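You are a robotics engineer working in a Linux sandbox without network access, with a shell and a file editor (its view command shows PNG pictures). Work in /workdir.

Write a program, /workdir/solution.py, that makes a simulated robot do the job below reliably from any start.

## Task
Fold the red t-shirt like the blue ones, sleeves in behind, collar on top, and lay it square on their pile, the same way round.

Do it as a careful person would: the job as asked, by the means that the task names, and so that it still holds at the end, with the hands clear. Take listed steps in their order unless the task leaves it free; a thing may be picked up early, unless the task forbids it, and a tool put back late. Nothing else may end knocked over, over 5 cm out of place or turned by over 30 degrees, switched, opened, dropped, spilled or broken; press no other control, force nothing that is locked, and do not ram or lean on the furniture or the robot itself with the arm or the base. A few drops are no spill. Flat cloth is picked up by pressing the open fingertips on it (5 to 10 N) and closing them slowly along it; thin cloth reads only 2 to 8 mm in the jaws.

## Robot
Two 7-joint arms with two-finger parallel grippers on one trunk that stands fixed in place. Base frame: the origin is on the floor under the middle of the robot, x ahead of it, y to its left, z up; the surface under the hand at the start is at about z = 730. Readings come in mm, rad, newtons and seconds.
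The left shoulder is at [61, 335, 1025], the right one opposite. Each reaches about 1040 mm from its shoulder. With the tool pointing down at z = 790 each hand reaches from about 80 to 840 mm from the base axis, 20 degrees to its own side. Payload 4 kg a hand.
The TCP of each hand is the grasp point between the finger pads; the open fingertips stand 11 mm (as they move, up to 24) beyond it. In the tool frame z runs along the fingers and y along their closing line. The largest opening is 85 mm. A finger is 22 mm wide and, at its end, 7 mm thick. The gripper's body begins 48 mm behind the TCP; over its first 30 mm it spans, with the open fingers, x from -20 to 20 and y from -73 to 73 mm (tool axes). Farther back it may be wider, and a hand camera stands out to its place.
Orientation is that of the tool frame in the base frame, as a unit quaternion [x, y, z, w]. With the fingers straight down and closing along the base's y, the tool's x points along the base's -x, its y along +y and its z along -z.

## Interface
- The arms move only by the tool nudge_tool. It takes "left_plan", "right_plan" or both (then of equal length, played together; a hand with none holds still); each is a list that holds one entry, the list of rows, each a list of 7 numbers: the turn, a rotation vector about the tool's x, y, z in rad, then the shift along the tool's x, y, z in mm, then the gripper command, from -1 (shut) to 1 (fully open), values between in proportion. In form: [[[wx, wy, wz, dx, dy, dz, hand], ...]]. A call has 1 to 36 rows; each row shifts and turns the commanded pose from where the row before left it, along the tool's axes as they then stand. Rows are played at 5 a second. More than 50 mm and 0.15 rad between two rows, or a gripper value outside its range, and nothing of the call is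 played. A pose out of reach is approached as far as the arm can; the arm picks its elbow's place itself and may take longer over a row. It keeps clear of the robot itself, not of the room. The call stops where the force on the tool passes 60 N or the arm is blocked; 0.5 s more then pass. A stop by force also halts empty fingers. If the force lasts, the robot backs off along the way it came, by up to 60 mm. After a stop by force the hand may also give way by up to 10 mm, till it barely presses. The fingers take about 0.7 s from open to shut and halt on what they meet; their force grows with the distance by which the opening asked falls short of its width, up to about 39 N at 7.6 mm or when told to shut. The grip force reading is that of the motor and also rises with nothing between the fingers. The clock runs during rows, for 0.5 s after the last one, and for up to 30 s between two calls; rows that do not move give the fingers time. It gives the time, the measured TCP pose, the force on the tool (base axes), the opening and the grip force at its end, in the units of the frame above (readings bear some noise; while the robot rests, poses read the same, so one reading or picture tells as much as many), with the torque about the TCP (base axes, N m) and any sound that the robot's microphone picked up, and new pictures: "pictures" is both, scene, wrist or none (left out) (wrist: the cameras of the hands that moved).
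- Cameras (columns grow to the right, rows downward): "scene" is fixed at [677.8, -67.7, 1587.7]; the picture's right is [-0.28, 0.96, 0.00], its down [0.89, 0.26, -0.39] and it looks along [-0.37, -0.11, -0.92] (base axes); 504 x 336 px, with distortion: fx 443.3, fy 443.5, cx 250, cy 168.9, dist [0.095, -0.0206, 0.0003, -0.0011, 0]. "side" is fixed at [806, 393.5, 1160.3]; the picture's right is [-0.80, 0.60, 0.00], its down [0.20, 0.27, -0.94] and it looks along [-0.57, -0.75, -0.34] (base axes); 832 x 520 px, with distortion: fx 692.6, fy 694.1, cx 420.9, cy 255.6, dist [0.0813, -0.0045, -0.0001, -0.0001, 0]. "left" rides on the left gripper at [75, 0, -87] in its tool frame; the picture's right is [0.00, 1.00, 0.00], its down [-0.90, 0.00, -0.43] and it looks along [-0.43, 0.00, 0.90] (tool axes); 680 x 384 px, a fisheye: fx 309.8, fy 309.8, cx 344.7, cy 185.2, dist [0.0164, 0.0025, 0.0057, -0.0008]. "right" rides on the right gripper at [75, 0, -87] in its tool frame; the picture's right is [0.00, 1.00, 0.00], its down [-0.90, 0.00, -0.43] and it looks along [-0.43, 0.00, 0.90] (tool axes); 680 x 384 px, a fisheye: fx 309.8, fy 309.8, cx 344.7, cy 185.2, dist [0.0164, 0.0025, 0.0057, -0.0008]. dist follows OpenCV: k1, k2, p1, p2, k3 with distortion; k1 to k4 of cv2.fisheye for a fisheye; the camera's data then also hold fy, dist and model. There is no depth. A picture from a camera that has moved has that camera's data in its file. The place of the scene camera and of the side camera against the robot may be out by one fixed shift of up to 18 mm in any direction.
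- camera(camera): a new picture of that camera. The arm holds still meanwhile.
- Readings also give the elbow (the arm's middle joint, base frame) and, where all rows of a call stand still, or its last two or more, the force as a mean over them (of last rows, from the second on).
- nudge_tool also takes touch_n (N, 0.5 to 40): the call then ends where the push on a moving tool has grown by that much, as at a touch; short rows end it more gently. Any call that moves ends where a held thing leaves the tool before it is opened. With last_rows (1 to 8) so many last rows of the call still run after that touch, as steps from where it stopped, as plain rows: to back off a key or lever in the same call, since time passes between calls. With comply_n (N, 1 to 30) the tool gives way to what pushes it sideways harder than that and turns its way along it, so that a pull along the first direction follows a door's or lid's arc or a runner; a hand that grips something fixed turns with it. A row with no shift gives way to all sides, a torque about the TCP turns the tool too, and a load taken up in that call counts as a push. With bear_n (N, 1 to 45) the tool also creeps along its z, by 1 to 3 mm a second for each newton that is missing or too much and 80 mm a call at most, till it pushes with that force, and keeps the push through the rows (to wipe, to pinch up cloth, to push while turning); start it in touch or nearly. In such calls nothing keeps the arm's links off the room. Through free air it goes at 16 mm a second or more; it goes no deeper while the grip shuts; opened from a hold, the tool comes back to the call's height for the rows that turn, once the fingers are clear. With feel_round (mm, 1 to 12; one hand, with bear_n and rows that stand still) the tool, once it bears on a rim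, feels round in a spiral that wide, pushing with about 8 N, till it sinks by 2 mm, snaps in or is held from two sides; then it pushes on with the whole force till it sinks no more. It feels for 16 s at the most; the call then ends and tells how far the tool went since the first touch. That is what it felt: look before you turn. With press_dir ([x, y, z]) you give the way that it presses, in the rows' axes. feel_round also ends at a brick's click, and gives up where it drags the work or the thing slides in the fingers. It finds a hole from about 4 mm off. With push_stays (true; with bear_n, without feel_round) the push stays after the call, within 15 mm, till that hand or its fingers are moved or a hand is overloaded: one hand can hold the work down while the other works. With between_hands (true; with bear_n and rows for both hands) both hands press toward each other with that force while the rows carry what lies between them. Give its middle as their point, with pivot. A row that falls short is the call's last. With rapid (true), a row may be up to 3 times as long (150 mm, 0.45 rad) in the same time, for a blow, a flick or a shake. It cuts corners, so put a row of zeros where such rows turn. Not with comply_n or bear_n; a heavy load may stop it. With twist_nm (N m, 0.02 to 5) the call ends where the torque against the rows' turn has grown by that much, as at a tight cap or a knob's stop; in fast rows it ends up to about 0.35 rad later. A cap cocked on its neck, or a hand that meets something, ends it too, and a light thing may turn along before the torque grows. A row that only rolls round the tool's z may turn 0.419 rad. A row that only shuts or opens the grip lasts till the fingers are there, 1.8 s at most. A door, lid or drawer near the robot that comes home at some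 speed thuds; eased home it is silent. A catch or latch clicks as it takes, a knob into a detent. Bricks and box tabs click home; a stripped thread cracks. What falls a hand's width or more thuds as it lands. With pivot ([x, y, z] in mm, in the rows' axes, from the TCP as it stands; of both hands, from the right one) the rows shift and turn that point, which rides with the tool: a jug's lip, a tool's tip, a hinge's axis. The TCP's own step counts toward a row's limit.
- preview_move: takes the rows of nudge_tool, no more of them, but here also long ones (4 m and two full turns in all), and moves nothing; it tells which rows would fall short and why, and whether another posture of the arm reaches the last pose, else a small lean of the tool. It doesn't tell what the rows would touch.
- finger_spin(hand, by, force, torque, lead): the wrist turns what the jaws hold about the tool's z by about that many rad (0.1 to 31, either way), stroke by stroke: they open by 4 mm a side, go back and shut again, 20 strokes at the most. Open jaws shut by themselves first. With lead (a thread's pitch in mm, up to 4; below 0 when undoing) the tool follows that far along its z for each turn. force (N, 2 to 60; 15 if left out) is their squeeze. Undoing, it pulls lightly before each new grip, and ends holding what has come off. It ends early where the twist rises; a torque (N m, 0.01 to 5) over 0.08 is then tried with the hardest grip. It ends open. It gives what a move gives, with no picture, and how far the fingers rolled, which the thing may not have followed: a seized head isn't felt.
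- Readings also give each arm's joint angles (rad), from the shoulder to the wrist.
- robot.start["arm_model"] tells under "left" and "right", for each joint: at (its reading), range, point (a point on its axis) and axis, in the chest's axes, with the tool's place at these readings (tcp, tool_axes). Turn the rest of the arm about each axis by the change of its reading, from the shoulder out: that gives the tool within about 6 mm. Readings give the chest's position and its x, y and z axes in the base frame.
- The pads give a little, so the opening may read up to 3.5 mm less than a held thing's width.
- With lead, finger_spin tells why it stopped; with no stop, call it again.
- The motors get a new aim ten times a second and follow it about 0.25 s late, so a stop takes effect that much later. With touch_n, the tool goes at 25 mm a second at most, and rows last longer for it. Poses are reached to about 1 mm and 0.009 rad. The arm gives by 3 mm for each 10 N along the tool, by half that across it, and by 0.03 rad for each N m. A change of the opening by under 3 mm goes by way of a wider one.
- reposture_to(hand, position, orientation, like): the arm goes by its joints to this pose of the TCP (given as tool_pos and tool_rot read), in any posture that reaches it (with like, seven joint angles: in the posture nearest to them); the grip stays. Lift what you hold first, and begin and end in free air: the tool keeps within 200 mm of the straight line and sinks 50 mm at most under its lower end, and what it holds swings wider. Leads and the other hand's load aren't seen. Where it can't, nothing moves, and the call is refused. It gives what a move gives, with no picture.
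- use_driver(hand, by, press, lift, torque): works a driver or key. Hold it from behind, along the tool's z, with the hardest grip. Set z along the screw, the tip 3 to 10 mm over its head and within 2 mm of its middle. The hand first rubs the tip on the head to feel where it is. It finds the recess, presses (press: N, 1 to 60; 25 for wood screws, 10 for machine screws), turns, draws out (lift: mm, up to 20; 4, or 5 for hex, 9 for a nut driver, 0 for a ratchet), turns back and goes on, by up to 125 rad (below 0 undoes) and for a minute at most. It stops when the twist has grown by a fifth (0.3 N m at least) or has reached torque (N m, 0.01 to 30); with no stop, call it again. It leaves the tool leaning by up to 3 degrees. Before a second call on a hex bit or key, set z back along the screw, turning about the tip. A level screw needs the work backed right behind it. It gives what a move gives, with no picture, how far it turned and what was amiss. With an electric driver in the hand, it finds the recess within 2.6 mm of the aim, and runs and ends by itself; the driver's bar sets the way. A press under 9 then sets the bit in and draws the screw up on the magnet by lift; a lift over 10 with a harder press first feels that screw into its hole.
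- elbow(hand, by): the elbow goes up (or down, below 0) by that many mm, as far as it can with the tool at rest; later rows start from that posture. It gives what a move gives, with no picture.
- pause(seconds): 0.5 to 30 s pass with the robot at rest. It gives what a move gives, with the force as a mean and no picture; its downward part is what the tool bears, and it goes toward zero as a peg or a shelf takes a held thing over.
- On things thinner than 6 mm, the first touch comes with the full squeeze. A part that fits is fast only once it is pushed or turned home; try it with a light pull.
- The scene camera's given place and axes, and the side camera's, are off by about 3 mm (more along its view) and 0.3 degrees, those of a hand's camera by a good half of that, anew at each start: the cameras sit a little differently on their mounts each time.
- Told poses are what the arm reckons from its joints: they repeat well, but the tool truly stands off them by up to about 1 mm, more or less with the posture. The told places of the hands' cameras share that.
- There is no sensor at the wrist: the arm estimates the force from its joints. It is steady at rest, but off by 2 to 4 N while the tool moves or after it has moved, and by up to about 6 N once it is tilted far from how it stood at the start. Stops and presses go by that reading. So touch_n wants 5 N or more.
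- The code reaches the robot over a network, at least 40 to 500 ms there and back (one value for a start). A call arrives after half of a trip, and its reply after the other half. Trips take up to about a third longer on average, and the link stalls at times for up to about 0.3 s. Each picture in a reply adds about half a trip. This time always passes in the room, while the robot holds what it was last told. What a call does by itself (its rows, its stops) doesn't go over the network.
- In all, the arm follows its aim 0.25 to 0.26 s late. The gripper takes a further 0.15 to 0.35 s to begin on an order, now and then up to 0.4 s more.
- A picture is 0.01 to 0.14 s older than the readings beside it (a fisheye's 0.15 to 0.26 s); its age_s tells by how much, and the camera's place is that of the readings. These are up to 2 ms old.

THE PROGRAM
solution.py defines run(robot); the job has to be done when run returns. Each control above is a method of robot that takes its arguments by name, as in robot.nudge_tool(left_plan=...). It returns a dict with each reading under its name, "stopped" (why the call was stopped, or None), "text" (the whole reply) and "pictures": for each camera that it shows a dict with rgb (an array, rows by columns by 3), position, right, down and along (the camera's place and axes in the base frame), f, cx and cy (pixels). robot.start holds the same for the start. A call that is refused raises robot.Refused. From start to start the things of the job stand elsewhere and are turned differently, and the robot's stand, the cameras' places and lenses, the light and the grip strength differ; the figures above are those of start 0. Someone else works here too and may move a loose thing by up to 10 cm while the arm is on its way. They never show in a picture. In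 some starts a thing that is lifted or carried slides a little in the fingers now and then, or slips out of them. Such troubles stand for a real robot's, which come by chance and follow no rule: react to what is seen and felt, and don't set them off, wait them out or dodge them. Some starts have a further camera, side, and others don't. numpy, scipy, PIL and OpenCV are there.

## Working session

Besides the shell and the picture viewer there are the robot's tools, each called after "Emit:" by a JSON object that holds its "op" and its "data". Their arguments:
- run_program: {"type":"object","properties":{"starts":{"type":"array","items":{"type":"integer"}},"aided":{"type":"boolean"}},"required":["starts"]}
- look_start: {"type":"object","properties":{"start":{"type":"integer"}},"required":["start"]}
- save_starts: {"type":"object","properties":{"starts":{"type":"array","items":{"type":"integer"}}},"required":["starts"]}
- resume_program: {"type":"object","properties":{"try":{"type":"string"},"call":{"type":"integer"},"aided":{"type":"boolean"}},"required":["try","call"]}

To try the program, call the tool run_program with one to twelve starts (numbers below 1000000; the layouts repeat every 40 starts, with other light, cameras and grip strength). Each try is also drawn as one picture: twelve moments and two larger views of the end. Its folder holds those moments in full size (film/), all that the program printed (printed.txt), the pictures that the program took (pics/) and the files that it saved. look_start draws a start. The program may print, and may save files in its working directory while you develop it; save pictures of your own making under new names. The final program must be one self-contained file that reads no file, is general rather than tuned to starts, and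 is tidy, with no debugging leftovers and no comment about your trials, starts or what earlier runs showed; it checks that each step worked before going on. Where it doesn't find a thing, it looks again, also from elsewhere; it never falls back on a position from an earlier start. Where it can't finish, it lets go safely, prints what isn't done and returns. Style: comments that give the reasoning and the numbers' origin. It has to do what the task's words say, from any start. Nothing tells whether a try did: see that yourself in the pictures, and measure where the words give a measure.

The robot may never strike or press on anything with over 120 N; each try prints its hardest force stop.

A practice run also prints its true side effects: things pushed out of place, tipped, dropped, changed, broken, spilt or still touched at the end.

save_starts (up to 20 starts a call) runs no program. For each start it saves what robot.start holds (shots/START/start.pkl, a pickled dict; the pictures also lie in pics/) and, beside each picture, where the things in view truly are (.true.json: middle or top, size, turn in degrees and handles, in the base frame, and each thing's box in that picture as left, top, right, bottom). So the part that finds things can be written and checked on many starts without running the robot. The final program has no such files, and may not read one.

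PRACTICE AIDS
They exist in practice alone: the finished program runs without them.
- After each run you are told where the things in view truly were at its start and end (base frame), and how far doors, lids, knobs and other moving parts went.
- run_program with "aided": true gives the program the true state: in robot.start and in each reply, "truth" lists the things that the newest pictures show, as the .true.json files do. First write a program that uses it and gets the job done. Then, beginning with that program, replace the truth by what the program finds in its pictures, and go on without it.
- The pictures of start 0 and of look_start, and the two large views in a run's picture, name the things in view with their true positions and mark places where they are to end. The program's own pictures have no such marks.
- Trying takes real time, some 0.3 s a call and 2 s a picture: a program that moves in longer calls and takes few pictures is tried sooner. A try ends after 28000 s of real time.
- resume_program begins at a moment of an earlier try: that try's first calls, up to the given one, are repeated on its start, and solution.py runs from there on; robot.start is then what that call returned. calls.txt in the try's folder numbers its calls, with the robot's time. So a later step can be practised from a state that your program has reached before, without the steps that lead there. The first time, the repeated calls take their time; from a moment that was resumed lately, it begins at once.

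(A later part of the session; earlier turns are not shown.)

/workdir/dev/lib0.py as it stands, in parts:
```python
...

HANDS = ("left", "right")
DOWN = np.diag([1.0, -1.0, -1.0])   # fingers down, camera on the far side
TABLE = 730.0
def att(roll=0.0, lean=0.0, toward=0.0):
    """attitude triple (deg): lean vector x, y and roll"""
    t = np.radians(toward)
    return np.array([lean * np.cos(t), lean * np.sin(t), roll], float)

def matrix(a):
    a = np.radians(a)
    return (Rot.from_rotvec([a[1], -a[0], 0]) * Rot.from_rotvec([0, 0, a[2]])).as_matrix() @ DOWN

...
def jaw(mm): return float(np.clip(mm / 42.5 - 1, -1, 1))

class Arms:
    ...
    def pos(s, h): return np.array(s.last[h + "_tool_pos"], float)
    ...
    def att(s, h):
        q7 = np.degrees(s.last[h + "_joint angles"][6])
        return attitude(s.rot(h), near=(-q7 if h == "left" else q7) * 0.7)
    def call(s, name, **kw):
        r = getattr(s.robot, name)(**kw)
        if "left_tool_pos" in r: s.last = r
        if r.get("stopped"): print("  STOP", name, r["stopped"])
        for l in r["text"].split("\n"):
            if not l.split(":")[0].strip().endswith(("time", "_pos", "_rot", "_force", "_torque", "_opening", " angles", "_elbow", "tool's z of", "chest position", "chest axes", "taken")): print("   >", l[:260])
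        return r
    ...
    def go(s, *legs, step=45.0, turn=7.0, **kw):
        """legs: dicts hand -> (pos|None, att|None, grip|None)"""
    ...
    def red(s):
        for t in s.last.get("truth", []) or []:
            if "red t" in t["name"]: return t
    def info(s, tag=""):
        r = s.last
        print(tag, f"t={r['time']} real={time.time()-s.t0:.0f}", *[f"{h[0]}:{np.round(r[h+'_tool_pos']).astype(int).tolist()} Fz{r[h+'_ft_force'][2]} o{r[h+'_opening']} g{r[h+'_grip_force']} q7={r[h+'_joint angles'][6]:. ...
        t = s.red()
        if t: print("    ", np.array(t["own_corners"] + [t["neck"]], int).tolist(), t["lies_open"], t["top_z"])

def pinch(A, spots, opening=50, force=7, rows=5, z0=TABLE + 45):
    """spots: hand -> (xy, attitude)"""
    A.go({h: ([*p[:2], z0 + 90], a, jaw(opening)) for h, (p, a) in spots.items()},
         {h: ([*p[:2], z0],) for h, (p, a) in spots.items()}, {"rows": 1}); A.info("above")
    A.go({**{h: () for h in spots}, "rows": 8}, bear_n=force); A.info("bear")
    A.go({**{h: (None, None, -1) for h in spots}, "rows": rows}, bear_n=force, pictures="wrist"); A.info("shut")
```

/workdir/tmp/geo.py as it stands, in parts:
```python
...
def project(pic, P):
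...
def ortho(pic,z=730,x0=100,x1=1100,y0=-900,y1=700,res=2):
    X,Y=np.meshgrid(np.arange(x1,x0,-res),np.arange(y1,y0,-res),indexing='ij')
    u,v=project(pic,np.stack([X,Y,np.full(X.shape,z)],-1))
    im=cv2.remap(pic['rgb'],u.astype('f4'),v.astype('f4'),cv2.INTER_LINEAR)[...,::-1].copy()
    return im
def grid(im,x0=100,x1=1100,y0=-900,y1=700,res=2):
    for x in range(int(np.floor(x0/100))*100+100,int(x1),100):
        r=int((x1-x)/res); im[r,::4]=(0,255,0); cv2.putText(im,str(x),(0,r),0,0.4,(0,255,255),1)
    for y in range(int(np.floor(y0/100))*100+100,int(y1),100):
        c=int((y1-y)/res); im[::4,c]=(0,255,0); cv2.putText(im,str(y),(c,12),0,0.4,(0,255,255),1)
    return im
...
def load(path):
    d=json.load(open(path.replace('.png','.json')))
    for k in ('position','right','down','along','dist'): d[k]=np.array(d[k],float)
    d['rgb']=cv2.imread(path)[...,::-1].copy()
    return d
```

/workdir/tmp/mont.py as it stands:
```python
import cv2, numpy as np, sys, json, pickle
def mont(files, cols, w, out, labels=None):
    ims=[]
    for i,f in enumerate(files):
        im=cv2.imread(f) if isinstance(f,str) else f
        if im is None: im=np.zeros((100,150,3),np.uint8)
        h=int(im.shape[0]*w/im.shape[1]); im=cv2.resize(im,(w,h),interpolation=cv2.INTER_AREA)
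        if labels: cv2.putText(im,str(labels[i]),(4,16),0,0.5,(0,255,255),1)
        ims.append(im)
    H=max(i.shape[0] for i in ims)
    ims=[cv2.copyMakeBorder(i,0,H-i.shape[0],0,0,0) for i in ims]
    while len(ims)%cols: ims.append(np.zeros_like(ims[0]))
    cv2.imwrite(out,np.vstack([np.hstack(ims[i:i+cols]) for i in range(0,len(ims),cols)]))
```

View /workdir/tmp/a.png

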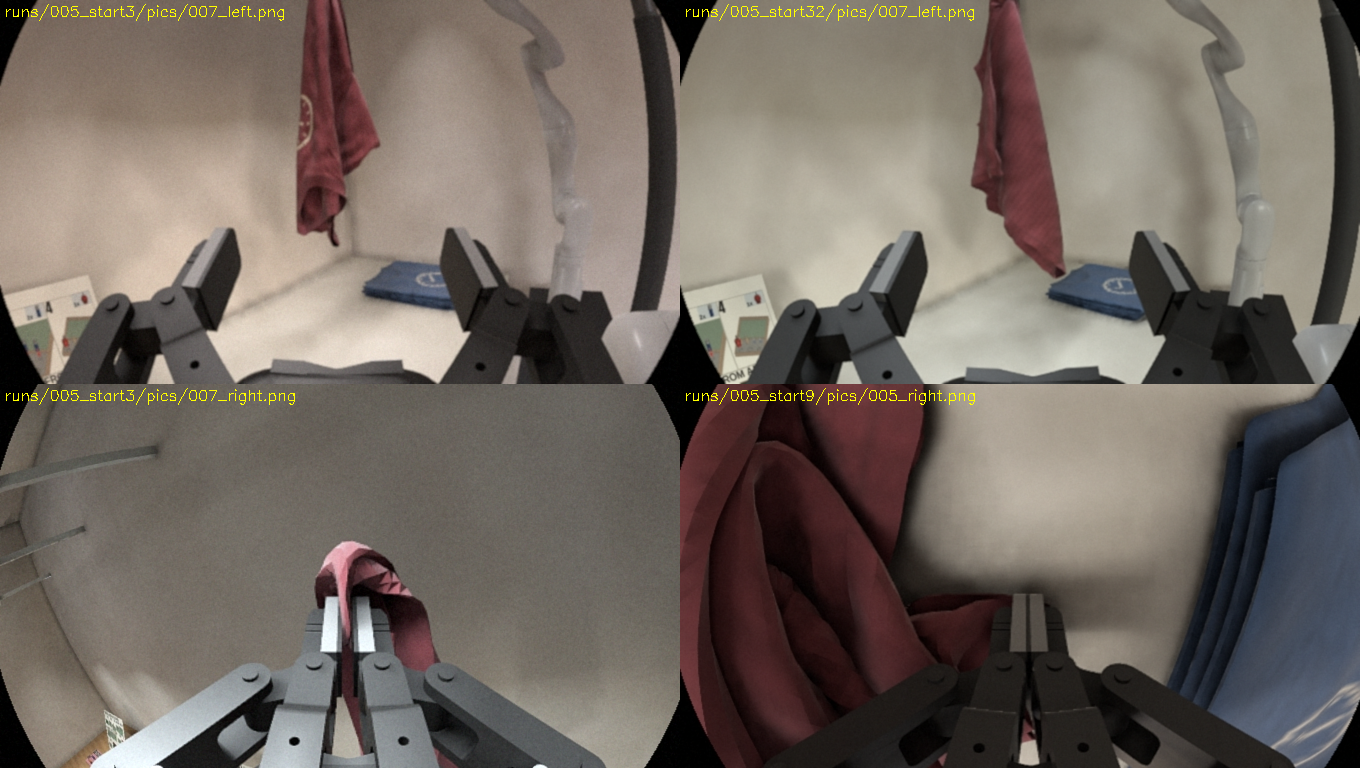

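```bash
cd /workdir; python3 - <<'E'
import sys,glob; sys.path.insert(0,'tmp')
from mont import *
from geo import *
K={}
for i in range(40):
    th=[]
    for c in ['left','right','scene','side']:
        th+=json.load(open(f'shots/{i}/pics/000_{c}.true.json'))['things']
    key=[t for t in th if t['name']=='winding key']; red=[t for t in th if 'red t' in t['name']][0]; bl=[t for t in th if 'blue t' in t['name'] and t['centre'][2]>750]
    K[i]=(red['centre'][:2], key[0]['centre'][:2] if key else None, bl[0]['centre'][:2]+[bl[0]['yaw']+90] if bl else None)
    if i%4==0:
      for c in ['right']:
        p=load(f'shots/{i}/pics/000_{c}.png'); im=cv2.GaussianBlur(p['rgb'],(0,0),1).astype(float)+4
        def st(c0,r,z):
            g=np.mgrid[-r:r:5,-r:r:5].reshape(2,-1).T+c0[:2]; u,v=project(p,np.c_[g,np.full(len(g),z)]); ok=(u>0)&(u<679)&(v>0)&(v<220)
            px=im[v[ok].astype(int),u[ok].astype(int)]
            if len(px)==0: return None
            l=np.log(px); return [np.percentile(x,[5,50,95]).round(2).tolist() for x in (l[:,0]-l[:,1],l[:,2]-l[:,1])],int(np.median(px[:,1]))
        print(i,'red',st(red['centre'],60,790),'blue',st(np.array(bl[0]['centre'])+[-120,0,0],40,770),'table',st(np.array(red['centre'])+[-190,0,0],20,730))
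print([i for i in K if K[i][1] is None or K[i][2] is None])
K[3]=(K[3][0],[381,420],K[3][2]); K[38]=(K[38][0],[331,320],K[38][2]); K[19]=(K[19][0],K[19][1],[470,-790,-3])
open('dev/known.py','w').write('KNOWN = '+repr({k:[[int(x) for x in a] for a in v] for k,v in K.items()})+'\n')
E
```

```text
0 red ([[0.5, 0.58, 0.69], [0.05, 0.08, 0.1]], 79) blue ([[-0.21, -0.18, 0.04], [-0.02, 0.26, 0.28]], 78) table ([[0.04, 0.05, 0.05], [-0.05, -0.05, -0.04]], 204)
4 red ([[0.48, 0.58, 0.63], [0.04, 0.06, 0.08]], 79) blue ([[-0.21, -0.18, 0.04], [-0.03, 0.24, 0.26]], 73) table ([[0.04, 0.04, 0.05], [-0.07, -0.06, -0.06]], 198)
8 red ([[0.46, 0.59, 0.63], [0.0, 0.05, 0.07]], 67) blue ([[-0.23, -0.2, 0.03], [-0.04, 0.24, 0.26]], 72) table None
12 red ([[0.51, 0.62, 0.65], [0.02, 0.05, 0.06]], 96) blue ([[-0.16, -0.14, 0.07], [-0.02, 0.24, 0.26]], 100) table ([[0.05, 0.06, 0.08], [-0.06, -0.06, -0.05]], 243)
16 red ([[0.55, 0.62, 0.71], [0.06, 0.1, 0.13]], 66) blue ([[-0.17, -0.14, 0.09], [-0.01, 0.27, 0.3]], 67) table ([[0.07, 0.08, 0.08], [-0.03, -0.03, -0.03]], 186)
20 red ([[0.5, 0.57, 0.65], [0.03, 0.06, 0.07]], 91) blue None table None
24 red ([[0.48, 0.59, 0.65], [0.03, 0.06, 0.08]], 95) blue ([[-0.18, -0.16, 0.06], [-0.02, 0.25, 0.27]], 93) table ([[0.05, 0.05, 0.06], [-0.06, -0.06, -0.05]], 235)
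28 red ([[0.47, 0.59, 0.64], [0.0, 0.04, 0.06]], 79) blue None table None
32 red ([[0.55, 0.62, 0.69], [0.0, 0.04, 0.06]], 76) blue ([[-0.17, -0.14, 0.07], [-0.07, 0.2, 0.23]], 75) table ([[0.08, 0.08, 0.08], [-0.09, -0.09, -0.09]], 189)
36 red ([[0.44, 0.55, 0.6], [0.06, 0.08, 0.1]], 85) blue ([[-0.26, -0.23, -0.01], [0.03, 0.28, 0.3]], 83) table ([[-0.0, 0.0, 0.0], [-0.03, -0.03, -0.02]], 214)
[3, 19, 38]
```

```bash
cd /workdir; python3 - <<'E'
s=open('dev/lib0.py').read()
s=s.replace('HANDS = (','''_log = open("log.txt", "w")
_print = print
def print(*a, **k):
    _print(*a, **k, file=_log); _log.flush()
HANDS = (''',1)
s=s.replace('"chest position",','"chest position", "mean force",')
s=s[:s.index('def pinch(')]
s+='''
SHOULDER = {"left": np.array([61.0, 335, 1025]), "right": np.array([61.0, -335, 1025])}
def hd(v): return float(np.degrees(np.arctan2(v[1], v[0])))
def unit(v): v = np.array(v, float); return v / np.linalg.norm(v)
def vec(deg): return np.array([np.cos(np.radians(deg)), np.sin(np.radians(deg))])
def wrap(a, mid=0, span=360): return (a - mid + span / 2) % span - span / 2 + mid

def lean_for(h, p, least=0):
    d = np.array(p, float) - SHOULDER[h]
    r, z = np.hypot(*d[:2]), d[2]
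    best = None
    for l in range(int(least), 150, 2):
        t = np.array([np.sin(np.radians(l)), -np.cos(np.radians(l))])
        w = np.array([r, z]) - 310 * t
        n = np.linalg.norm(w)
        if best is None or n < best[0]: best = (n, l)
        if n > 705 or n < 260: continue
        fore = np.degrees(np.arctan2(w[1], w[0]) - np.arccos((n * n + 314 ** 2 - 421 ** 2) / (2 * n * 314)))
        if fore - (l - 90) < 103: return l
    return best[1]

def pose(h, p, roll=None, least=0, grip=None):
    head = hd(np.array(p, float) - SHOULDER[h])
    return (np.array(p, float), att(head if roll is None else roll, lean_for(h, p, least), head), grip)

def project(pic, P):
    d = np.asarray(P, float) - pic["position"]
    x, y, z = d @ pic["right"], d @ pic["down"], d @ pic["along"]
    k = pic["dist"]
    r = np.hypot(x, y) + 1e-9; t = np.arctan2(r, z); t2 = t * t
    s = t * (1 + t2 * (k[0] + t2 * (k[1] + t2 * (k[2] + t2 * k[3])))) / r
    return np.where(t < 1.1, x * s * pic["f"] + pic["cx"], -9), np.where(t < 1.1, y * s * pic["fy"] + pic["cy"], -9)

def redness(rgb):
    l = np.log(cv2.GaussianBlur(rgb.astype(np.float32), (0, 0), 0.7) + 4)
    a, b = l[..., 0] - l[..., 1], l[..., 2] - l[..., 1]
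    t = (l[..., 1] > np.percentile(l[..., 1], 70)) & (abs(a) < 0.25)
    a, b = a - np.median(a[t]), b - np.median(b[t])
    return ((a > 0.27) & (b > -0.03)).astype(np.float32)

def red_points(pic, box, z=TABLE + 3, res=2):
    X, Y = np.meshgrid(np.arange(box[0], box[1], res), np.arange(box[2], box[3], res), indexing="ij")
    u, v = project(pic, np.stack([X, Y, np.full(X.shape, z)], -1))
    m = (cv2.remap(redness(pic["rgb"]), u.astype("f4"), v.astype("f4"), cv2.INTER_LINEAR) > 0.5).astype(np.uint8)
    m = cv2.morphologyEx(m, cv2.MORPH_OPEN, np.ones((3, 3)))
    n, lab, st, _ = cv2.connectedComponentsWithStats(m)
    if n < 2: return np.zeros((0, 2))
    m = lab == 1 + np.argmax(st[1:, 4])
    return np.stack([X[m], Y[m]], -1)

def tip(P, d, inset=18):
    """extreme point along d, and the way it points"""
    q = P[np.argmax(P @ d)]
    near = P[np.linalg.norm(P - q, axis=1) < 60]
    out = unit(q - near.mean(0))
    return q - inset * out, out

def look(A, h, xy, z=1080, roll=None, others={}):
    """camera above xy"""
    head = hd(np.array(xy[:2]) - SHOULDER[h][:2])
    if roll is None: roll = head
    p = np.array([*(np.array(xy[:2]) - 50 * vec(roll)), z])
    l = lean_for(h, p, 0)
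    a = att(roll, 12, roll) if l < 6 else att(roll, max(l, 12), head)
    A.go({h: (p, a, 1), **others}, {"rows": 2}, pictures="wrist")
    return A.last["pictures"][h]

def pinch(A, spots, opening=45, force=8, rows=7, z0=TABLE, pic=True):
    """spots: hand -> (xy, roll)"""
    legs = [{}, {}]
    for h, (p, roll) in spots.items():
        head = hd(np.array(p[:2]) - SHOULDER[h][:2])
        roll = wrap(roll, head)
        if abs(roll - head) > 150: roll = wrap(roll + 180, head)
        _, a, _ = pose(h, [*p[:2], z0 + 30], roll)
        zt = matrix(a)[:, 2]
        base = np.array([*p[:2], z0]) - 22 * zt
        legs[0][h] = (base + [0, 0, 90], a, jaw(opening)); legs[1][h] = (base + [0, 0, 8],)
    A.go(*legs, {"rows": 1}); A.info("above")
    A.go({**{h: () for h in spots}, "rows": 4}, {**{h: (A.pos(h) + [0.3, 0.3, 0], None, -1) for h in spots}, "rows": rows}, {"rows": 2}, bear_n=force, pictures="wrist" if pic else None); A.info("shut")

def ident(robot):
    c = [t for t in robot.start["truth"] if "red t" in t["name"]][0]["centre"]
    i = min(KNOWN, key=lambda k: np.hypot(KNOWN[k][0][0] - c[0], KNOWN[k][0][1] - c[1]))
    return i
'''
open('dev/lib0.py','w').write(s)
E
cat > dev/e3.py <<'E'
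def run(robot):
    A = Arms(robot); A.info("start")
    i = ident(robot); key = KNOWN[i][1]; xe, yc = key[0] - 135, key[1] - 310
    red = A.red(); c = np.array(red["centre"]); oc = np.array(red["own_corners"])
    box = (xe - 50, xe + 690, yc - 680, yc + 330)
    A.go({"left": pose("left", [480, max(yc + 250, 100), 1200], least=12), "right": pose("right", [480, min(yc - 250, -200), 1200], least=12)}, {"rows": 2}, turn=8, pictures="wrist"); A.info("survey")
    look(A, "right", c, 1050)
    out = unit((oc[0] - c)[:2])
    pinch(A, {"right": (oc[0][:2] - 6 * out, hd(out))}, opening=50)
    xm = xe + 300
    A.go({"right": ([*oc[0][:2], 950],)}, {"right": pose("right", [xm, yc + 100, 1560], least=80), "left": pose("left", [xm - 60, yc + 420, 1100])}, {"rows": 3}); A.info("hang")
    A.go({"right": pose("right", [xm, yc + 60, 1450], least=70)}, {"right": pose("right", [xm, yc - 270, 1170], least=50)}, step=35); A.info("laid")
    P = red_points(look(A, "left", [xm, yc + 130], 1000), box); A.info("look")
    q, out = tip(P, np.array([0, 1.0])); print("tip", q, out)
    pinch(A, {"left": (q, hd(out))})
    xf = xe + 480
    ym = yc - 60
    A.go({"left": ([*q, 850],)}, {"left": pose("left", [xf, ym + 350, 1330], least=60), "right": pose("right", [xf, ym - 350, 1330], least=60)}, {"rows": 3}, pictures="both"); A.info("diag")
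    A.go({"left": pose("left", [xf - 20, ym + 350, 1230], least=50), "right": pose("right", [xf - 20, ym - 350, 1230], least=50)},
         {"left": pose("left", [xe + 130, ym + 350, 950]), "right": pose("right", [xe + 130, ym - 350, 950])}, step=35, pictures="both"); A.info("laid2")
    A.go({"right": ([xe + 130, ym - 250, 850],)}, {"right": (None, None, 0.5)}, {"right": ([xe + 130, ym - 250, 1000],)}); A.info("let go")
    P = red_points(look(A, "right", [xe + 380, ym - 100], 1080), box); A.info("look")
    q, out = tip(P, np.array([1.0, 0])); print("tip", q, out)
    pinch(A, {"right": (q, hd(out))})
    A.go({"right": ([*q, 850],)}, {"left": pose("left", [xf, ym + 320, 1400], least=60), "right": pose("right", [xf, ym - 320, 1400], least=60)}, {"rows": 3}, pictures="both"); A.info("sleeves")
    A.go({"left": pose("left", [xf + 100, ym + 320, 1250], least=50), "right": pose("right", [xf + 100, ym - 320, 1250], least=50)},
         {"left": pose("left", [xe + 130, ym + 320, 850]), "right": pose("right", [xe + 130, ym - 320, 850])}, step=35, pictures="both"); A.info("laid3")
    A.go({"left": (None, None, 0.5), "right": (None, None, 0.5)}, {"left": ([xe + 130, ym + 320, 1000],), "right": ([xe + 130, ym - 320, 1000],)}, {"left": pose("left", [300, max(yc + 450, 200), 1100])})
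    look(A, "right", [xe + 380, ym], 1280); A.info("end")
E
cat dev/known.py dev/lib0.py dev/e3.py > solution.py; python3 -m py_compile solution.py
```

```text
(no output)
```

Emit:
{"op": "run_program", "data": {"starts": [3,21,32,9,0,14,34,7], "aided": true}}

```text
start 3: the program ran to its end; ended at 93 s after 19 calls; force stops 0; side effects: none; picture: runs/006_start3/film.png
truly, at the start (base frame, mm): red t-shirt middle [546.0, -11.0, 769.0], its own corners (two of the hem, then the upper outer ends) [[495.0, -133.0, 732.0], [524.0, -56.0, 732.0], [613.0, -27.0, 731.0], [420.0, -83.0, 731.0]], the middle of its top edge [562.0, 110.0, 732.0], 14% lying open; folded blue t-shirt middle [539.0, -388.0, 759.0], turned -87.0 degrees; folded blue t-shirt middle [554.0, -380.0, 739.0], turned -90.0 degrees
truly, at the end (base frame, mm): red t-shirt middle [660.0, -280.0, 772.0], its own corners (two of the hem, then the upper outer ends) [[739.0, -257.0, 732.0], [799.0, -224.0, 731.0], [713.0, -223.0, 731.0], [379.0, -260.0, 769.0]], the middle of its top edge [558.0, -219.0, 733.0], 25% lying open; dust blower middle [321.0, 610.0, 774.0], turned -90.0 degrees; grease pot middle [316.0, 540.0, 749.0], turned -90.0 degrees; blue cell middle [391.0, 555.0, 755.0], turned -90.0 degrees; eye loupe middle [316.0, 470.0, 748.0], turned -90.0 degrees; blue cell middle [381.0, 480.0, 755.0], turned -90.0 degrees; oil bottle middle [396.0, 620.0, 766.0], turned -90.0 degrees; winding key middle [381.0, 420.0, 774.0], turned -90.0 degrees; duster middle [554.0, 533.0, 748.0], its own corners [[636.0, 597.0, 741.0], [645.0, 506.0, 737.0], [479.0, 539.0, 731.0], [536.0, 626.0, 731.0]], 25% lying open

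start 21: the program ran to its end; ended at 92 s after 19 calls; force stops 0; side effects: none; picture: runs/006_start21/film.png
truly, at the start (base frame, mm): red t-shirt middle [461.0, -60.0, 769.0], its own corners (two of the hem, then the upper outer ends) [[408.0, -182.0, 732.0], [438.0, -105.0, 732.0], [528.0, -78.0, 731.0], [334.0, -131.0, 731.0]], the middle of its top edge [479.0, 60.0, 732.0], 14% lying open; folded blue t-shirt middle [505.0, -373.0, 759.0], turned -86.0 degrees; winding key middle [381.0, 420.0, 774.0], turned -90.0 degrees; folded blue t-shirt middle [520.0, -364.0, 739.0], turned -88.0 degrees
truly, at the end (base frame, mm): red t-shirt middle [467.0, 117.0, 736.0], its own corners (two of the hem, then the upper outer ends) [[754.0, -152.0, 734.0], [362.0, -271.0, 777.0], [523.0, 205.0, 743.0], [672.0, 383.0, 737.0]], the middle of its top edge [315.0, 390.0, 738.0], 70% lying open; dust blower middle [321.0, 610.0, 774.0], turned -90.0 degrees; grease pot middle [316.0, 540.0, 749.0], turned -90.0 degrees; blue cell middle [391.0, 555.0, 755.0], turned -90.0 degrees; eye loupe middle [316.0, 470.0, 748.0], turned -90.0 degrees; blue cell middle [381.0, 480.0, 755.0], turned -90.0 degrees; oil bottle middle [396.0, 620.0, 766.0], turned -90.0 degrees; winding key middle [381.0, 420.0, 774.0], turned -90.0 degrees; duster middle [554.0, 533.0, 748.0], its own corners [[636.0, 597.0, 741.0], [645.0, 506.0, 737.0], [480.0, 539.0, 731.0], [536.0, 626.0, 731.0]], 25% lying open

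start 32: the program ran to its end; ended at 91 s after 19 calls; force stops 0; side effects: none; picture: runs/006_start32/film.png
truly, at the start (base frame, mm): red t-shirt middle [544.0, -26.0, 769.0], its own corners (two of the hem, then the upper outer ends) [[470.0, -135.0, 732.0], [513.0, -65.0, 732.0], [606.0, -55.0, 731.0], [406.0, -72.0, 731.0]], the middle of its top edge [584.0, 89.0, 732.0], 14% lying open; folded blue t-shirt middle [499.0, -366.0, 759.0], turned -95.0 degrees; folded blue t-shirt middle [516.0, -369.0, 739.0], turned -97.0 degrees; winding key middle [381.0, 420.0, 774.0], turned -90.0 degrees
truly, at the end (base frame, mm): red t-shirt middle [602.0, -74.0, 749.0], its own corners (two of the hem, then the upper outer ends) [[916.0, -187.0, 737.0], [696.0, 192.0, 731.0], [387.0, 61.0, 756.0], [605.0, -310.0, 806.0]], the middle of its top edge [540.0, -186.0, 768.0], 54% lying open; dust blower middle [321.0, 610.0, 774.0], turned -90.0 degrees; grease pot middle [316.0, 540.0, 749.0], turned -90.0 degrees; blue cell middle [391.0, 555.0, 755.0], turned -90.0 degrees; eye loupe middle [316.0, 470.0, 748.0], turned -90.0 degrees; blue cell middle [381.0, 480.0, 755.0], turned -90.0 degrees; oil bottle middle [396.0, 620.0, 766.0], turned -90.0 degrees; winding key middle [381.0, 420.0, 774.0], turned -90.0 degrees; duster middle [554.0, 533.0, 748.0], its own corners [[636.0, 597.0, 741.0], [645.0, 506.0, 737.0], [479.0, 539.0, 731.0], [536.0, 626.0, 731.0]], 25% lying open

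start 9: the program ran to its end; ended at 100 s after 19 calls; force stops 0; side effects: none; picture: runs/006_start9/film.png
truly, at the start (base frame, mm): red t-shirt middle [543.0, -49.0, 769.0], its own corners (two of the hem, then the upper outer ends) [[541.0, -182.0, 732.0], [540.0, -99.0, 732.0], [612.0, -40.0, 731.0], [453.0, -163.0, 731.0]], the middle of its top edge [514.0, 69.0, 732.0], 14% lying open; folded blue t-shirt middle [472.0, -406.0, 759.0], turned -89.0 degrees; folded blue t-shirt middle [489.0, -402.0, 739.0], turned -92.0 degrees; winding key middle [381.0, 370.0, 774.0], turned -90.0 degrees; blue cell middle [381.0, 430.0, 755.0], turned -90.0 degrees; duster middle [554.0, 483.0, 748.0], its own corners [[636.0, 547.0, 741.0], [645.0, 456.0, 737.0], [479.0, 489.0, 731.0], [536.0, 576.0, 731.0]], 25% lying open; eye loupe middle [316.0, 420.0, 748.0], turned -90.0 degrees
truly, at the end (base frame, mm): red t-shirt middle [706.0, -311.0, 764.0], its own corners (two of the hem, then the upper outer ends) [[818.0, -267.0, 781.0], [378.0, -311.0, 790.0], [718.0, -268.0, 743.0], [742.0, -428.0, 735.0]], the middle of its top edge [758.0, -321.0, 732.0], 22% lying open; dust blower middle [321.0, 560.0, 774.0], turned -90.0 degrees; grease pot middle [316.0, 490.0, 749.0], turned -90.0 degrees; blue cell middle [391.0, 505.0, 755.0], turned -90.0 degrees; eye loupe middle [316.0, 420.0, 748.0], turned -90.0 degrees; blue cell middle [381.0, 430.0, 755.0], turned -90.0 degrees; oil bottle middle [396.0, 570.0, 766.0], turned -90.0 degrees; winding key middle [381.0, 370.0, 774.0], turned -90.0 degrees; duster middle [554.0, 483.0, 748.0], its own corners [[636.0, 547.0, 741.0], [645.0, 456.0, 737.0], [479.0, 489.0, 731.0],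 [536.0, 576.0, 731.0]], 25% lying open

start 0: the program ran to its end; ended at 82 s after 19 calls; force stops 0; side effects: none; picture: runs/006_start0/film.png
truly, at the start (base frame, mm): red t-shirt middle [557.0, -108.0, 769.0], its own corners (two of the hem, then the upper outer ends) [[518.0, -235.0, 732.0], [540.0, -155.0, 732.0], [626.0, -119.0, 731.0], [439.0, -193.0, 731.0]], the middle of its top edge [562.0, 13.0, 732.0], 14% lying open; folded blue t-shirt middle [515.0, -469.0, 759.0], turned -91.0 degrees; folded blue t-shirt middle [532.0, -466.0, 739.0], turned -93.0 degrees; winding key middle [381.0, 320.0, 774.0], turned -90.0 degrees; blue cell middle [381.0, 380.0, 755.0], turned -90.0 degrees; eye loupe middle [316.0, 370.0, 748.0], turned -90.0 degrees
truly, at the end (base frame, mm): red t-shirt middle [474.0, 29.0, 735.0], its own corners (two of the hem, then the upper outer ends) [[734.0, -263.0, 732.0], [354.0, -346.0, 772.0], [514.0, 123.0, 741.0], [714.0, 278.0, 732.0]], the middle of its top edge [343.0, 305.0, 752.0], 72% lying open; dust blower middle [321.0, 510.0, 774.0], turned -90.0 degrees; grease pot middle [316.0, 440.0, 749.0], turned -90.0 degrees; blue cell middle [391.0, 455.0, 755.0], turned -90.0 degrees; eye loupe middle [316.0, 370.0, 748.0], turned -90.0 degrees; blue cell middle [381.0, 380.0, 755.0], turned -90.0 degrees; oil bottle middle [396.0, 520.0, 766.0], turned -90.0 degrees; winding key middle [381.0, 320.0, 774.0], turned -90.0 degrees; duster middle [554.0, 433.0, 748.0], its own corners [[636.0, 497.0, 741.0], [645.0, 406.0, 737.0], [479.0, 439.0, 731.0], [536.0, 526.0, 731.0]], 25% lying open

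start 14: the program ran to its end; ended at 83 s after 19 calls; force stops 0; side effects: call let down tipped; picture: runs/006_start14/film.png
truly, at the start (base frame, mm): red t-shirt middle [549.0, -368.0, 769.0], its own corners (two of the hem, then the upper outer ends) [[540.0, -500.0, 732.0], [543.0, -418.0, 732.0], [618.0, -362.0, 731.0], [454.0, -477.0, 731.0]], the middle of its top edge [527.0, -249.0, 732.0], 14% lying open; winding key middle [431.0, 70.0, 774.0], turned -90.0 degrees; folded blue t-shirt middle [561.0, -710.0, 759.0], turned -100.0 degrees; blue cell middle [431.0, 130.0, 755.0], turned -90.0 degrees; eye loupe middle [366.0, 120.0, 748.0], turned -90.0 degrees; folded blue t-shirt middle [577.0, -709.0, 739.0], turned -103.0 degrees; blue cell middle [441.0, 205.0, 755.0], turned -90.0 degrees; grease pot middle [366.0, 190.0, 749.0], turned -90.0 degrees; duster middle [604.0, 183.0, 748.0], its own corners [[686.0, 247.0, 741.0], [695.0, 156.0, 737.0], [530.0, 189.0, 731.0], [586.0, 276.0, 731.0]], 25% lying open
truly, at the end (base frame, mm): red t-shirt middle [523.0, -152.0, 743.0], its own corners (two of the hem, then the upper outer ends) [[777.0, -484.0, 732.0], [789.0, -24.0, 732.0], [466.0, 59.0, 769.0], [377.0, -247.0, 757.0]], the middle of its top edge [454.0, -34.0, 747.0], 55% lying open; winding key middle [405.0, 118.0, 740.0], turned -155.0 degrees; blue cell middle [431.0, 130.0, 755.0], turned -90.0 degrees; eye loupe middle [366.0, 120.0, 748.0], turned -90.0 degrees; grease pot middle [366.0, 190.0, 749.0], turned -90.0 degrees; blue cell middle [441.0, 205.0, 755.0], turned -90.0 degrees; duster middle [604.0, 183.0, 748.0], its own corners [[686.0, 247.0, 741.0], [695.0, 156.0, 737.0], [530.0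, 189.0, 731.0], [586.0, 276.0, 731.0]], 25% lying open; dust blower middle [371.0, 260.0, 774.0], turned -90.0 degrees; oil bottle middle [446.0, 270.0, 766.0], turned -90.0 degrees

start 34: the program ran to its end; ended at 101 s after 19 calls; force stops 0; side effects: none; picture: runs/006_start34/film.png
truly, at the start (base frame, mm): red t-shirt middle [633.0, 123.0, 769.0], its own corners (two of the hem, then the upper outer ends) [[610.0, -8.0, 732.0], [622.0, 74.0, 732.0], [702.0, 121.0, 731.0], [526.0, 24.0, 731.0]], the middle of its top edge [623.0, 244.0, 732.0], 14% lying open; winding key middle [481.0, 520.0, 774.0], turned -90.0 degrees; folded blue t-shirt middle [697.0, -267.0, 759.0], turned -93.0 degrees; folded blue t-shirt middle [714.0, -268.0, 739.0], turned -96.0 degrees; blue cell middle [481.0, 580.0, 755.0], turned -90.0 degrees; eye loupe middle [416.0, 570.0, 748.0], turned -90.0 degrees
truly, at the end (base frame, mm): red t-shirt middle [568.0, 217.0, 737.0], its own corners (two of the hem, then the upper outer ends) [[858.0, -44.0, 736.0], [495.0, -182.0, 735.0], [612.0, 303.0, 745.0], [767.0, 496.0, 733.0]], the middle of its top edge [443.0, 491.0, 736.0], 68% lying open; dust blower middle [421.0, 710.0, 774.0], turned -90.0 degrees; grease pot middle [416.0, 640.0, 749.0], turned -90.0 degrees; eye loupe middle [416.0, 570.0, 748.0], turned -90.0 degrees; blue cell middle [491.0, 655.0, 755.0], turned -90.0 degrees; blue cell middle [481.0, 580.0, 755.0], turned -90.0 degrees; oil bottle middle [496.0, 720.0, 766.0], turned -90.0 degrees; winding key middle [481.0, 520.0, 774.0], turned -90.0 degrees

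start 7: the program ran to its end; ended at 86 s after 19 calls; force stops 0; side effects: none; picture: runs/006_start7/film.png
truly, at the start (base frame, mm): red t-shirt middle [456.0, 30.0, 769.0], its own corners (two of the hem, then the upper outer ends) [[360.0, -61.0, 732.0], [418.0, -2.0, 732.0], [511.0, -12.0, 731.0], [312.0, 15.0, 731.0]], the middle of its top edge [520.0, 133.0, 732.0], 14% lying open; folded blue t-shirt middle [525.0, -317.0, 759.0], turned -83.0 degrees; folded blue t-shirt middle [540.0, -304.0, 739.0], turned -86.0 degrees; winding key middle [331.0, 470.0, 774.0], turned -90.0 degrees
truly, at the end (base frame, mm): red t-shirt middle [426.0, 106.0, 737.0], its own corners (two of the hem, then the upper outer ends) [[689.0, -141.0, 732.0], [689.0, 316.0, 732.0], [313.0, 352.0, 759.0], [311.0, -232.0, 749.0]], the middle of its top edge [363.0, 129.0, 738.0], 68% lying open; dust blower middle [271.0, 660.0, 774.0], turned -90.0 degrees; blue cell middle [341.0, 605.0, 755.0], turned -90.0 degrees; grease pot middle [266.0, 590.0, 749.0], turned -90.0 degrees; oil bottle middle [346.0, 670.0, 766.0], turned -90.0 degrees; blue cell middle [331.0, 530.0, 755.0], turned -90.0 degrees; eye loupe middle [266.0, 520.0, 748.0], turned -90.0 degrees; winding key middle [331.0, 470.0, 774.0], turned -90.0 degrees; duster middle [504.0, 583.0, 748.0], its own corners [[586.0, 647.0, 741.0], [595.0, 556.0, 737.0], [430.0, 589.0, 731.0], [486.0, 676.0, 731.0]], 25% lying open
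```

```bash
cd /workdir; ls runs/006_start3; cat runs/006_start3/log.txt
```

```text
calls.txt
film
film.png
log.txt
pics
printed.txt
solution.py
start t=0.0 real=0 l:[446, 113, 1101] Fz0.0 o85.3 g0.1 q7=2.5 r:[501, -210, 1028] Fz0.0 o85.3 g0.2 q7=2.5
     [[495, -133, 732], [524, -56, 732], [613, -27, 731], [420, -83, 731], [562, 110, 732]] 0.14 842.0
survey t=5.7 real=10 l:[480, 360, 1200] Fz-0.3 o85.3 g0.1 q7=0.0 r:[480, -201, 1200] Fz0.0 o85.3 g0.1 q7=-0.0
     [[495, -133, 732], [524, -56, 732], [613, -27, 731], [420, -83, 731], [562, 110, 732]] 0.14 842.0
above t=14.4 real=31 l:[480, 360, 1200] Fz0.0 o85.3 g0.0 q7=0.0 r:[498, -127, 760] Fz-1.2 o50.4 g0.2 q7=-2.2
     [[495, -133, 732], [524, -56, 732], [613, -27, 731], [420, -83, 731], [562, 110, 732]] 0.14 842.0
shut t=19.0 real=91 l:[480, 360, 1200] Fz0.4 o85.3 g0.1 q7=0.0 r:[499, -125, 756] Fz8.8 o4.0 g24.7 q7=-2.2
     [[498, -129, 731], [524, -56, 732], [613, -27, 731], [420, -83, 731], [562, 110, 732]] 0.14 842.0
  short right 8 [ 546.  210. 1560.] [ 548.5  213.  1552.9]
hang t=26.7 real=236 l:[486, 530, 1100] Fz-0.1 o85.3 g0.1 q7=0.1 r:[548, 213, 1553] Fz-1.1 o4.0 g24.7 q7=-0.1
     [[566, 233, 1559], [541, 275, 1097], [612, 188, 776], [508, 238, 1023], [544, 253, 871]] 0.07 1570.0
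laid t=30.8 real=331 l:[486, 530, 1100] Fz0.3 o85.3 g0.1 q7=0.1 r:[547, -162, 1172] Fz-0.9 o4.0 g25.1 q7=0.1
     [[570, -153, 1161], [569, -43, 749], [583, 183, 731], [595, 59, 762], [502, 172, 741]] 0.21 1178.0
look t=33.4 real=389 l:[497, 250, 1000] Fz0.3 o85.3 g0.0 q7=0.0 r:[547, -161, 1172] Fz-0.7 o4.0 g24.9 q7=0.1
     [[571, -153, 1161], [569, -43, 749], [583, 183, 731], [595, 59, 762], [502, 172, 741]] 0.21 1178.0
tip [475.43063633 206.66823238] [-0.52392424  0.85176487]
above t=39.4 real=465 l:[477, 206, 760] Fz-0.5 o45.4 g0.0 q7=-1.9 r:[547, -161, 1172] Fz-1.2 o4.0 g24.7 q7=0.1
     [[571, -153, 1161], [569, -43, 749], [583, 183, 731], [595, 59, 762], [502, 172, 741]] 0.21 1178.0
shut t=47.9 real=556 l:[477, 206, 757] Fz7.9 o7.2 g4.4 q7=-1.9 r:[547, -161, 1172] Fz-1.2 o4.0 g24.9 q7=0.1
     [[570, -153, 1161], [568, -42, 749], [583, 183, 731], [596, 59, 762], [507, 180, 745]] 0.2 1178.0
  STOP nudge_tool stopped in row 6 (left hand): the held thing left the tool; the commanded pose is now the measured one
   > stopped in row 6 (left hand): the held thing left the tool; the commanded pose is now the measured one
  short left 535 [ 726.  400. 1330.] [493.1 221.7 882.6]
  short right 258 [ 726. -300. 1330.] [ 558.9 -171.1 1182.4]
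diag t=49.9 real=577 l:[493, 222, 883] Fz2.5 o0.0 g13.3 q7=-1.9 r:[559, -171, 1182] Fz-0.3 o4.0 g25.0 q7=0.1
     [[582, -163, 1172], [575, -37, 754], [579, 189, 731], [595, 66, 762], [488, 179, 744]] 0.21 1189.0
laid2 t=57.0 real=639 l:[374, 399, 948] Fz0.0 o0.0 g13.1 q7=0.1 r:[375, -300, 951] Fz-1.0 o3.6 g24.4 q7=0.0
     [[383, -299, 925], [666, -161, 760], [587, 86, 733], [648, -78, 754], [515, -11, 743]] 0.26 952.0
let go t=61.0 real=675 l:[374, 399, 948] Fz1.4 o0.0 g13.1 q7=0.1 r:[376, -200, 1001] Fz-0.7 o63.7 g0.0 q7=-0.3
     [[331, -187, 732], [669, -161, 759], [587, 86, 733], [649, -78, 755], [515, -11, 743]] 0.26 817.0
look t=63.3 real=679 l:[374, 399, 948] Fz0.2 o0.0 g12.8 q7=0.1 r:[582, -72, 1078] Fz-0.6 o85.3 g0.0 q7=-0.0
     [[331, -187, 732], [669, -161, 759], [587, 86, 733], [649, -78, 755], [515, -11, 743]] 0.26 817.0
tip [720.0604823 -94.5256511] [ 0.99663987 -0.08190827]
above t=66.2 real=689 l:[374, 399, 948] Fz-0.2 o0.0 g13.3 q7=0.1 r:[720, -94, 760] Fz-0.5 o45.4 g0.2 q7=-0.4
     [[331, -187, 732], [670, -161, 757], [587, 86, 733], [650, -78, 757], [515, -11, 743]] 0.26 816.0
shut t=74.8 real=823 l:[374, 399, 948] Fz-0.8 o0.0 g13.7 q7=0.1 r:[723, -94, 759] Fz7.8 o8.3 g5.9 q7=-0.4
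     [[331, -187, 732], [676, -154, 752], [587, 86, 733], [650, -75, 761], [517, -10, 743]] 0.25 817.0
sleeves t=79.5 real=887 l:[728, 370, 1399] Fz1.2 o0.0 g13.0 q7=0.1 r:[728, -271, 1392] Fz-1.3 o4.7 g24.6 q7=0.0
     [[695, -248, 831], [809, -226, 732], [673, -225, 821], [710, -254, 1297], [754, -201, 1163]] 0.1 1394.0
laid3 t=85.5 real=945 l:[375, 371, 850] Fz-1.0 o0.0 g13.0 q7=0.1 r:[375, -272, 851] Fz-1.0 o4.7 g24.4 q7=-0.0
     [[739, -257, 732], [799, -224, 731], [713, -223, 731], [380, -259, 776], [556, -219, 736]] 0.24 844.0
end t=93.0 real=969 l:[300, 560, 1100] Fz0.4 o64.1 g0.2 q7=0.0 r:[586, 22, 1278] Fz0.3 o85.3 g0.0 q7=-0.0
     [[739, -257, 732], [799, -224, 731], [713, -223, 731], [379, -260, 769], [558, -219, 733]] 0.25 822.0
```

```bash
cd /workdir; cat > tmp/v.py <<'E'
import sys,glob,os; sys.path.insert(0,'/workdir/tmp')
from mont import *
from geo import *
exec(open('/workdir/dev/known.py').read())
def pics(d,c='*'): return [f for f in sorted(glob.glob(f'/workdir/runs/{d}/pics/*_{c}.png')) if 'scene' not in f and 'side' not in f or c in('scene','side')]
def sid(d): return int(d.split('start')[1].split('_')[0])%40
def top(d,i=-1,c='*',res=2,z=732):
    f=pics(d,c)[i]; k=KNOWN[sid(d)][1]; b=dict(x0=k[0]-220,x1=k[0]+600,y0=k[1]-1000,y1=k[1]+120,res=res)
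    im=grid(ortho(load(f),z=z,**b),**b); cv2.putText(im,d+' '+os.path.basename(f),(30,im.shape[0]-8),0,0.5,(255,255,0),1); return im
def raw(d,i=-1,c='*'):
    f=pics(d,c)[i]; im=cv2.imread(f); cv2.putText(im,d+' '+os.path.basename(f),(30,im.shape[0]-8),0,0.6,(255,255,0),1); return im
def runs(n): return sorted([os.path.basename(p) for p in glob.glob(f'/workdir/runs/{n:03d}_*')],key=sid)
def show(ims,cols,w=None): mont(ims,cols,w or ims[0].shape[1],'/workdir/tmp/a.png')
E
python3 - <<'E'
exec(open('tmp/v.py').read())
show([top(d) for d in runs(6) if sid(d) not in (3,9)],3)
E
for s in 0 7 14 32 9; do echo == $s; grep -A1 -E "^(hang|shut|diag|sleeves)" runs/006_start$s/log.txt | grep -v '^--' | sed 's/q7=[-0-9.]*//g; s/Fz[-0-9.]*//g' | paste - - | cut -c1-230; done
```

```text
== 0
shut t=17.9 real=98 l:[479, 260, 1200]  o85.3 g0.0  r:[520, -228, 756]  o3.6 g36.6 	     [[520, -229, 731], [540, -155, 732], [626, -119, 731], [441, -197, 731], [562, 13, 732]] 0.14 842.0
hang t=25.1 real=238 l:[486, 430, 1099]  o85.3 g0.0  r:[545, 110, 1555]  o3.6 g36.7 	     [[564, 128, 1554], [553, 170, 1097], [593, 80, 774], [499, 137, 1025], [529, 150, 872]] 0.08 1570.0
shut t=42.0 real=540 l:[530, 104, 756]  o4.1 g38.4  r:[543, -261, 1172]  o3.6 g36.3 	     [[565, -257, 1157], [577, -122, 758], [551, 75, 731], [605, -33, 759], [534, 87, 736]] 0.16 1176.0
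diag t=47.6 real=608 l:[728, 297, 1326]  o4.1 g39.2  r:[727, -397, 1329]  o3.6 g36.6 	     [[751, -399, 1319], [665, -222, 914], [764, 269, 1040], [756, 17, 1060], [713, 295, 1283]] 0.16 1337.0
shut t=64.7 real=816 l:[375, 303, 950]  o3.6 g38.9  r:[490, -175, 756]  o2.4 g38.5 	     [[422, -276, 732], [507, -186, 744], [443, 314, 731], [430, 68, 743], [331, 312, 933]] 0.3 941.0
sleeves t=69.5 real=874 l:[725, 268, 1401]  o3.6 g39.3  r:[726, -367, 1397]  o2.4 g38.9 	     [[769, -300, 934], [748, -364, 1408], [776, 113, 1144], [719, 250, 950], [748, 270, 1337]] 0.16 1409.0
== 7
shut t=20.1 real=171 l:[480, 410, 1200]  o85.3 g0.1  r:[364, -54, 756]  o5.2 g3.9 	     [[362, -57, 731], [418, -2, 732], [511, -12, 731], [312, 11, 731], [520, 133, 732]] 0.14 842.0
hang t=25.6 real=285 l:[436, 580, 1100]  o85.3 g0.0  r:[497, 260, 1555]  o3.6 g35.4 	     [[511, 280, 1550], [479, 257, 1161], [573, 283, 845], [462, 224, 1075], [485, 300, 927]] 0.07 1583.0
shut t=45.3 real=584 l:[542, 279, 758]  o7.1 g4.6  r:[498, -111, 1170]  o3.6 g36.0 	     [[512, -103, 1151], [509, -34, 763], [581, 265, 731], [475, -30, 731], [477, 178, 735]] 0.18 1184.0
diag t=50.6 real=636 l:[676, 447, 1327]  o3.6 g35.7  r:[676, -250, 1329]  o3.6 g35.4 	     [[695, -247, 1313], [725, -2, 990], [710, 448, 1300], [703, 8, 894], [710, 340, 1067]] 0.13 1348.0
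shut t=68.8 real=821 l:[325, 452, 952]  o3.6 g35.7  r:[598, 14, 756]  o3.1 g36.0 	     [[318, -178, 747], [533, 38, 747], [324, 451, 912], [607, 10, 731], [469, 365, 752]] 0.41 949.0
sleeves t=73.5 real=881 l:[676, 416, 1401]  o3.6 g36.0  r:[678, -218, 1395]  o3.1 g35.7 	     [[697, -134, 847], [679, 321, 834], [685, 389, 1382], [704, -211, 1390], [735, 159, 1336]] 0.14 1407.0
== 14
shut t=15.8 real=75 l:[480, 100, 1200]  o85.2 g0.1  r:[542, -493, 756]  o4.0 g28.3 	     [[542, -496, 731], [543, -418, 732], [618, -362, 731], [457, -481, 731], [526, -249, 732]] 0.14 842.0
hang t=22.1 real=200 l:[535, 180, 1100]  o85.2 g0.1  r:[597, -136, 1554]  o3.6 g28.3 	     [[621, -128, 1552], [577, -104, 1102], [591, -189, 776], [587, -101, 1020], [660, -126, 870]] 0.07 1568.0
shut t=43.5 real=579 l:[608, -169, 759]  o7.9 g6.9  r:[594, -512, 1172]  o3.6 g28.7 	     [[614, -519, 1158], [688, -415, 764], [609, -170, 730], [673, -363, 734], [655, -209, 747]] 0.15 1177.0
diag t=49.1 real=645 l:[776, 48, 1325]  o4.8 g33.7  r:[776, -650, 1330]  o4.0 g28.4 	     [[797, -660, 1319], [825, -265, 1108], [810, 35, 1311], [800, -319, 934], [826, -19, 1162]] 0.16 1338.0
shut t=65.8 real=878 l:[426, 52, 950]  o4.8 g34.4  r:[606, -308, 757]  o3.1 g33.6 	     [[447, -551, 769], [544, -284, 749], [431, 48, 911], [618, -315, 734], [491, 26, 795]] 0.33 958.0
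sleeves t=70.7 real=939 l:[774, 4, 1397]  o5.2 g34.0  r:[780, -605, 1396]  o3.6 g33.5 	     [[787, -496, 865], [763, -40, 889], [809, -13, 1389], [805, -613, 1399], [828, -196, 1378]] 0.13 1414.0
== 32
shut t=19.6 real=217 l:[480, 360, 1200]  o85.2 g0.0  r:[474, -127, 756]  o5.2 g5.3 	     [[472, -131, 731], [513, -65, 732], [606, -55, 731], [407, -76, 731], [584, 89, 732]] 0.14 842.0
hang t=25.2 real=342 l:[486, 530, 1100]  o85.2 g0.1  r:[547, 209, 1555]  o4.8 g3.7 	     [[563, 227, 1549], [505, 205, 1158], [592, 233, 829], [567, 180, 1056], [566, 216, 914]] 0.07 1578.0
shut t=46.2 real=598 l:[590, 240, 759]  o8.4 g17.3  r:[544, -161, 1172]  o3.6 g40.9 	     [[560, -155, 1152], [495, -62, 773], [592, 229, 730], [573, -88, 731], [559, 161, 732]] 0.19 1180.0
diag t=51.1 real=646 l:[728, 400, 1325]  o8.0 g16.2  r:[725, -300, 1330]  o3.6 g40.6 	     [[746, -299, 1314], [765, -30, 1000], [755, 401, 1290], [738, 30, 955], [782, 342, 1162]] 0.14 1343.0
shut t=73.0 real=891 l:[375, 402, 950]  o7.6 g14.0  r:[532, 49, 757]  o5.2 g6.4 	     [[373, -227, 781], [542, 36, 731], [363, 407, 910], [538, 53, 731], [401, 393, 787]] 0.28 945.0
sleeves t=77.9 real=955 l:[727, 360, 1400]  o6.4 g9.6  r:[726, -264, 1395]  o5.2 g6.5 	     [[803, -144, 870], [758, 230, 790], [693, 304, 1263], [754, -254, 1380], [785, 150, 1388]] 0.13 1401.0
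== 9
shut t=23.1 real=196 l:[480, 310, 1200]  o85.1 g0.0  r:[541, -175, 756]  o6.4 g4.4 	     [[542, -175, 732], [540, -99, 732], [612, -40, 731], [458, -167, 731], [514, 68, 732]] 0.14 842.0
hang t=30.1 real=356 l:[487, 479, 1100]  o85.1 g0.1  r:[548, 162, 1553]  o5.6 g2.7 	     [[564, 179, 1548], [508, 177, 1088], [572, 114, 769], [518, 189, 1019], [569, 208, 867]] 0.07 1563.0
shut t=52.5 real=626 l:[567, 148, 756]  o5.6 g3.7  r:[545, -211, 1172]  o5.6 g2.0 	     [[562, -206, 1155], [508, -71, 760], [564, 150, 730], [529, 25, 750], [592, 110, 755]] 0.15 1174.0
diag t=58.0 real=691 l:[728, 348, 1327]  o5.6 g4.1  r:[727, -350, 1329]  o6.4 g4.2 	     [[747, -350, 1316], [693, 74, 1173], [763, 346, 1309], [696, 140, 1172], [739, 313, 1282]] 0.18 1338.0
shut t=80.6 real=941 l:[375, 352, 951]  o5.3 g2.4  r:[437, -12, 756]  o5.9 g2.2 	     [[399, -241, 751], [447, -16, 739], [377, 349, 911], [290, 200, 731], [366, 341, 905]] 0.23 956.0
sleeves t=85.8 real=990 l:[725, 317, 1400]  o0.0 g17.9  r:[724, -319, 1398]  o2.8 g21.9 	     [[760, -546, 1009], [745, -319, 1400], [850, -455, 867], [732, -369, 736], [753, -304, 732]] 0.12 1409.0
```

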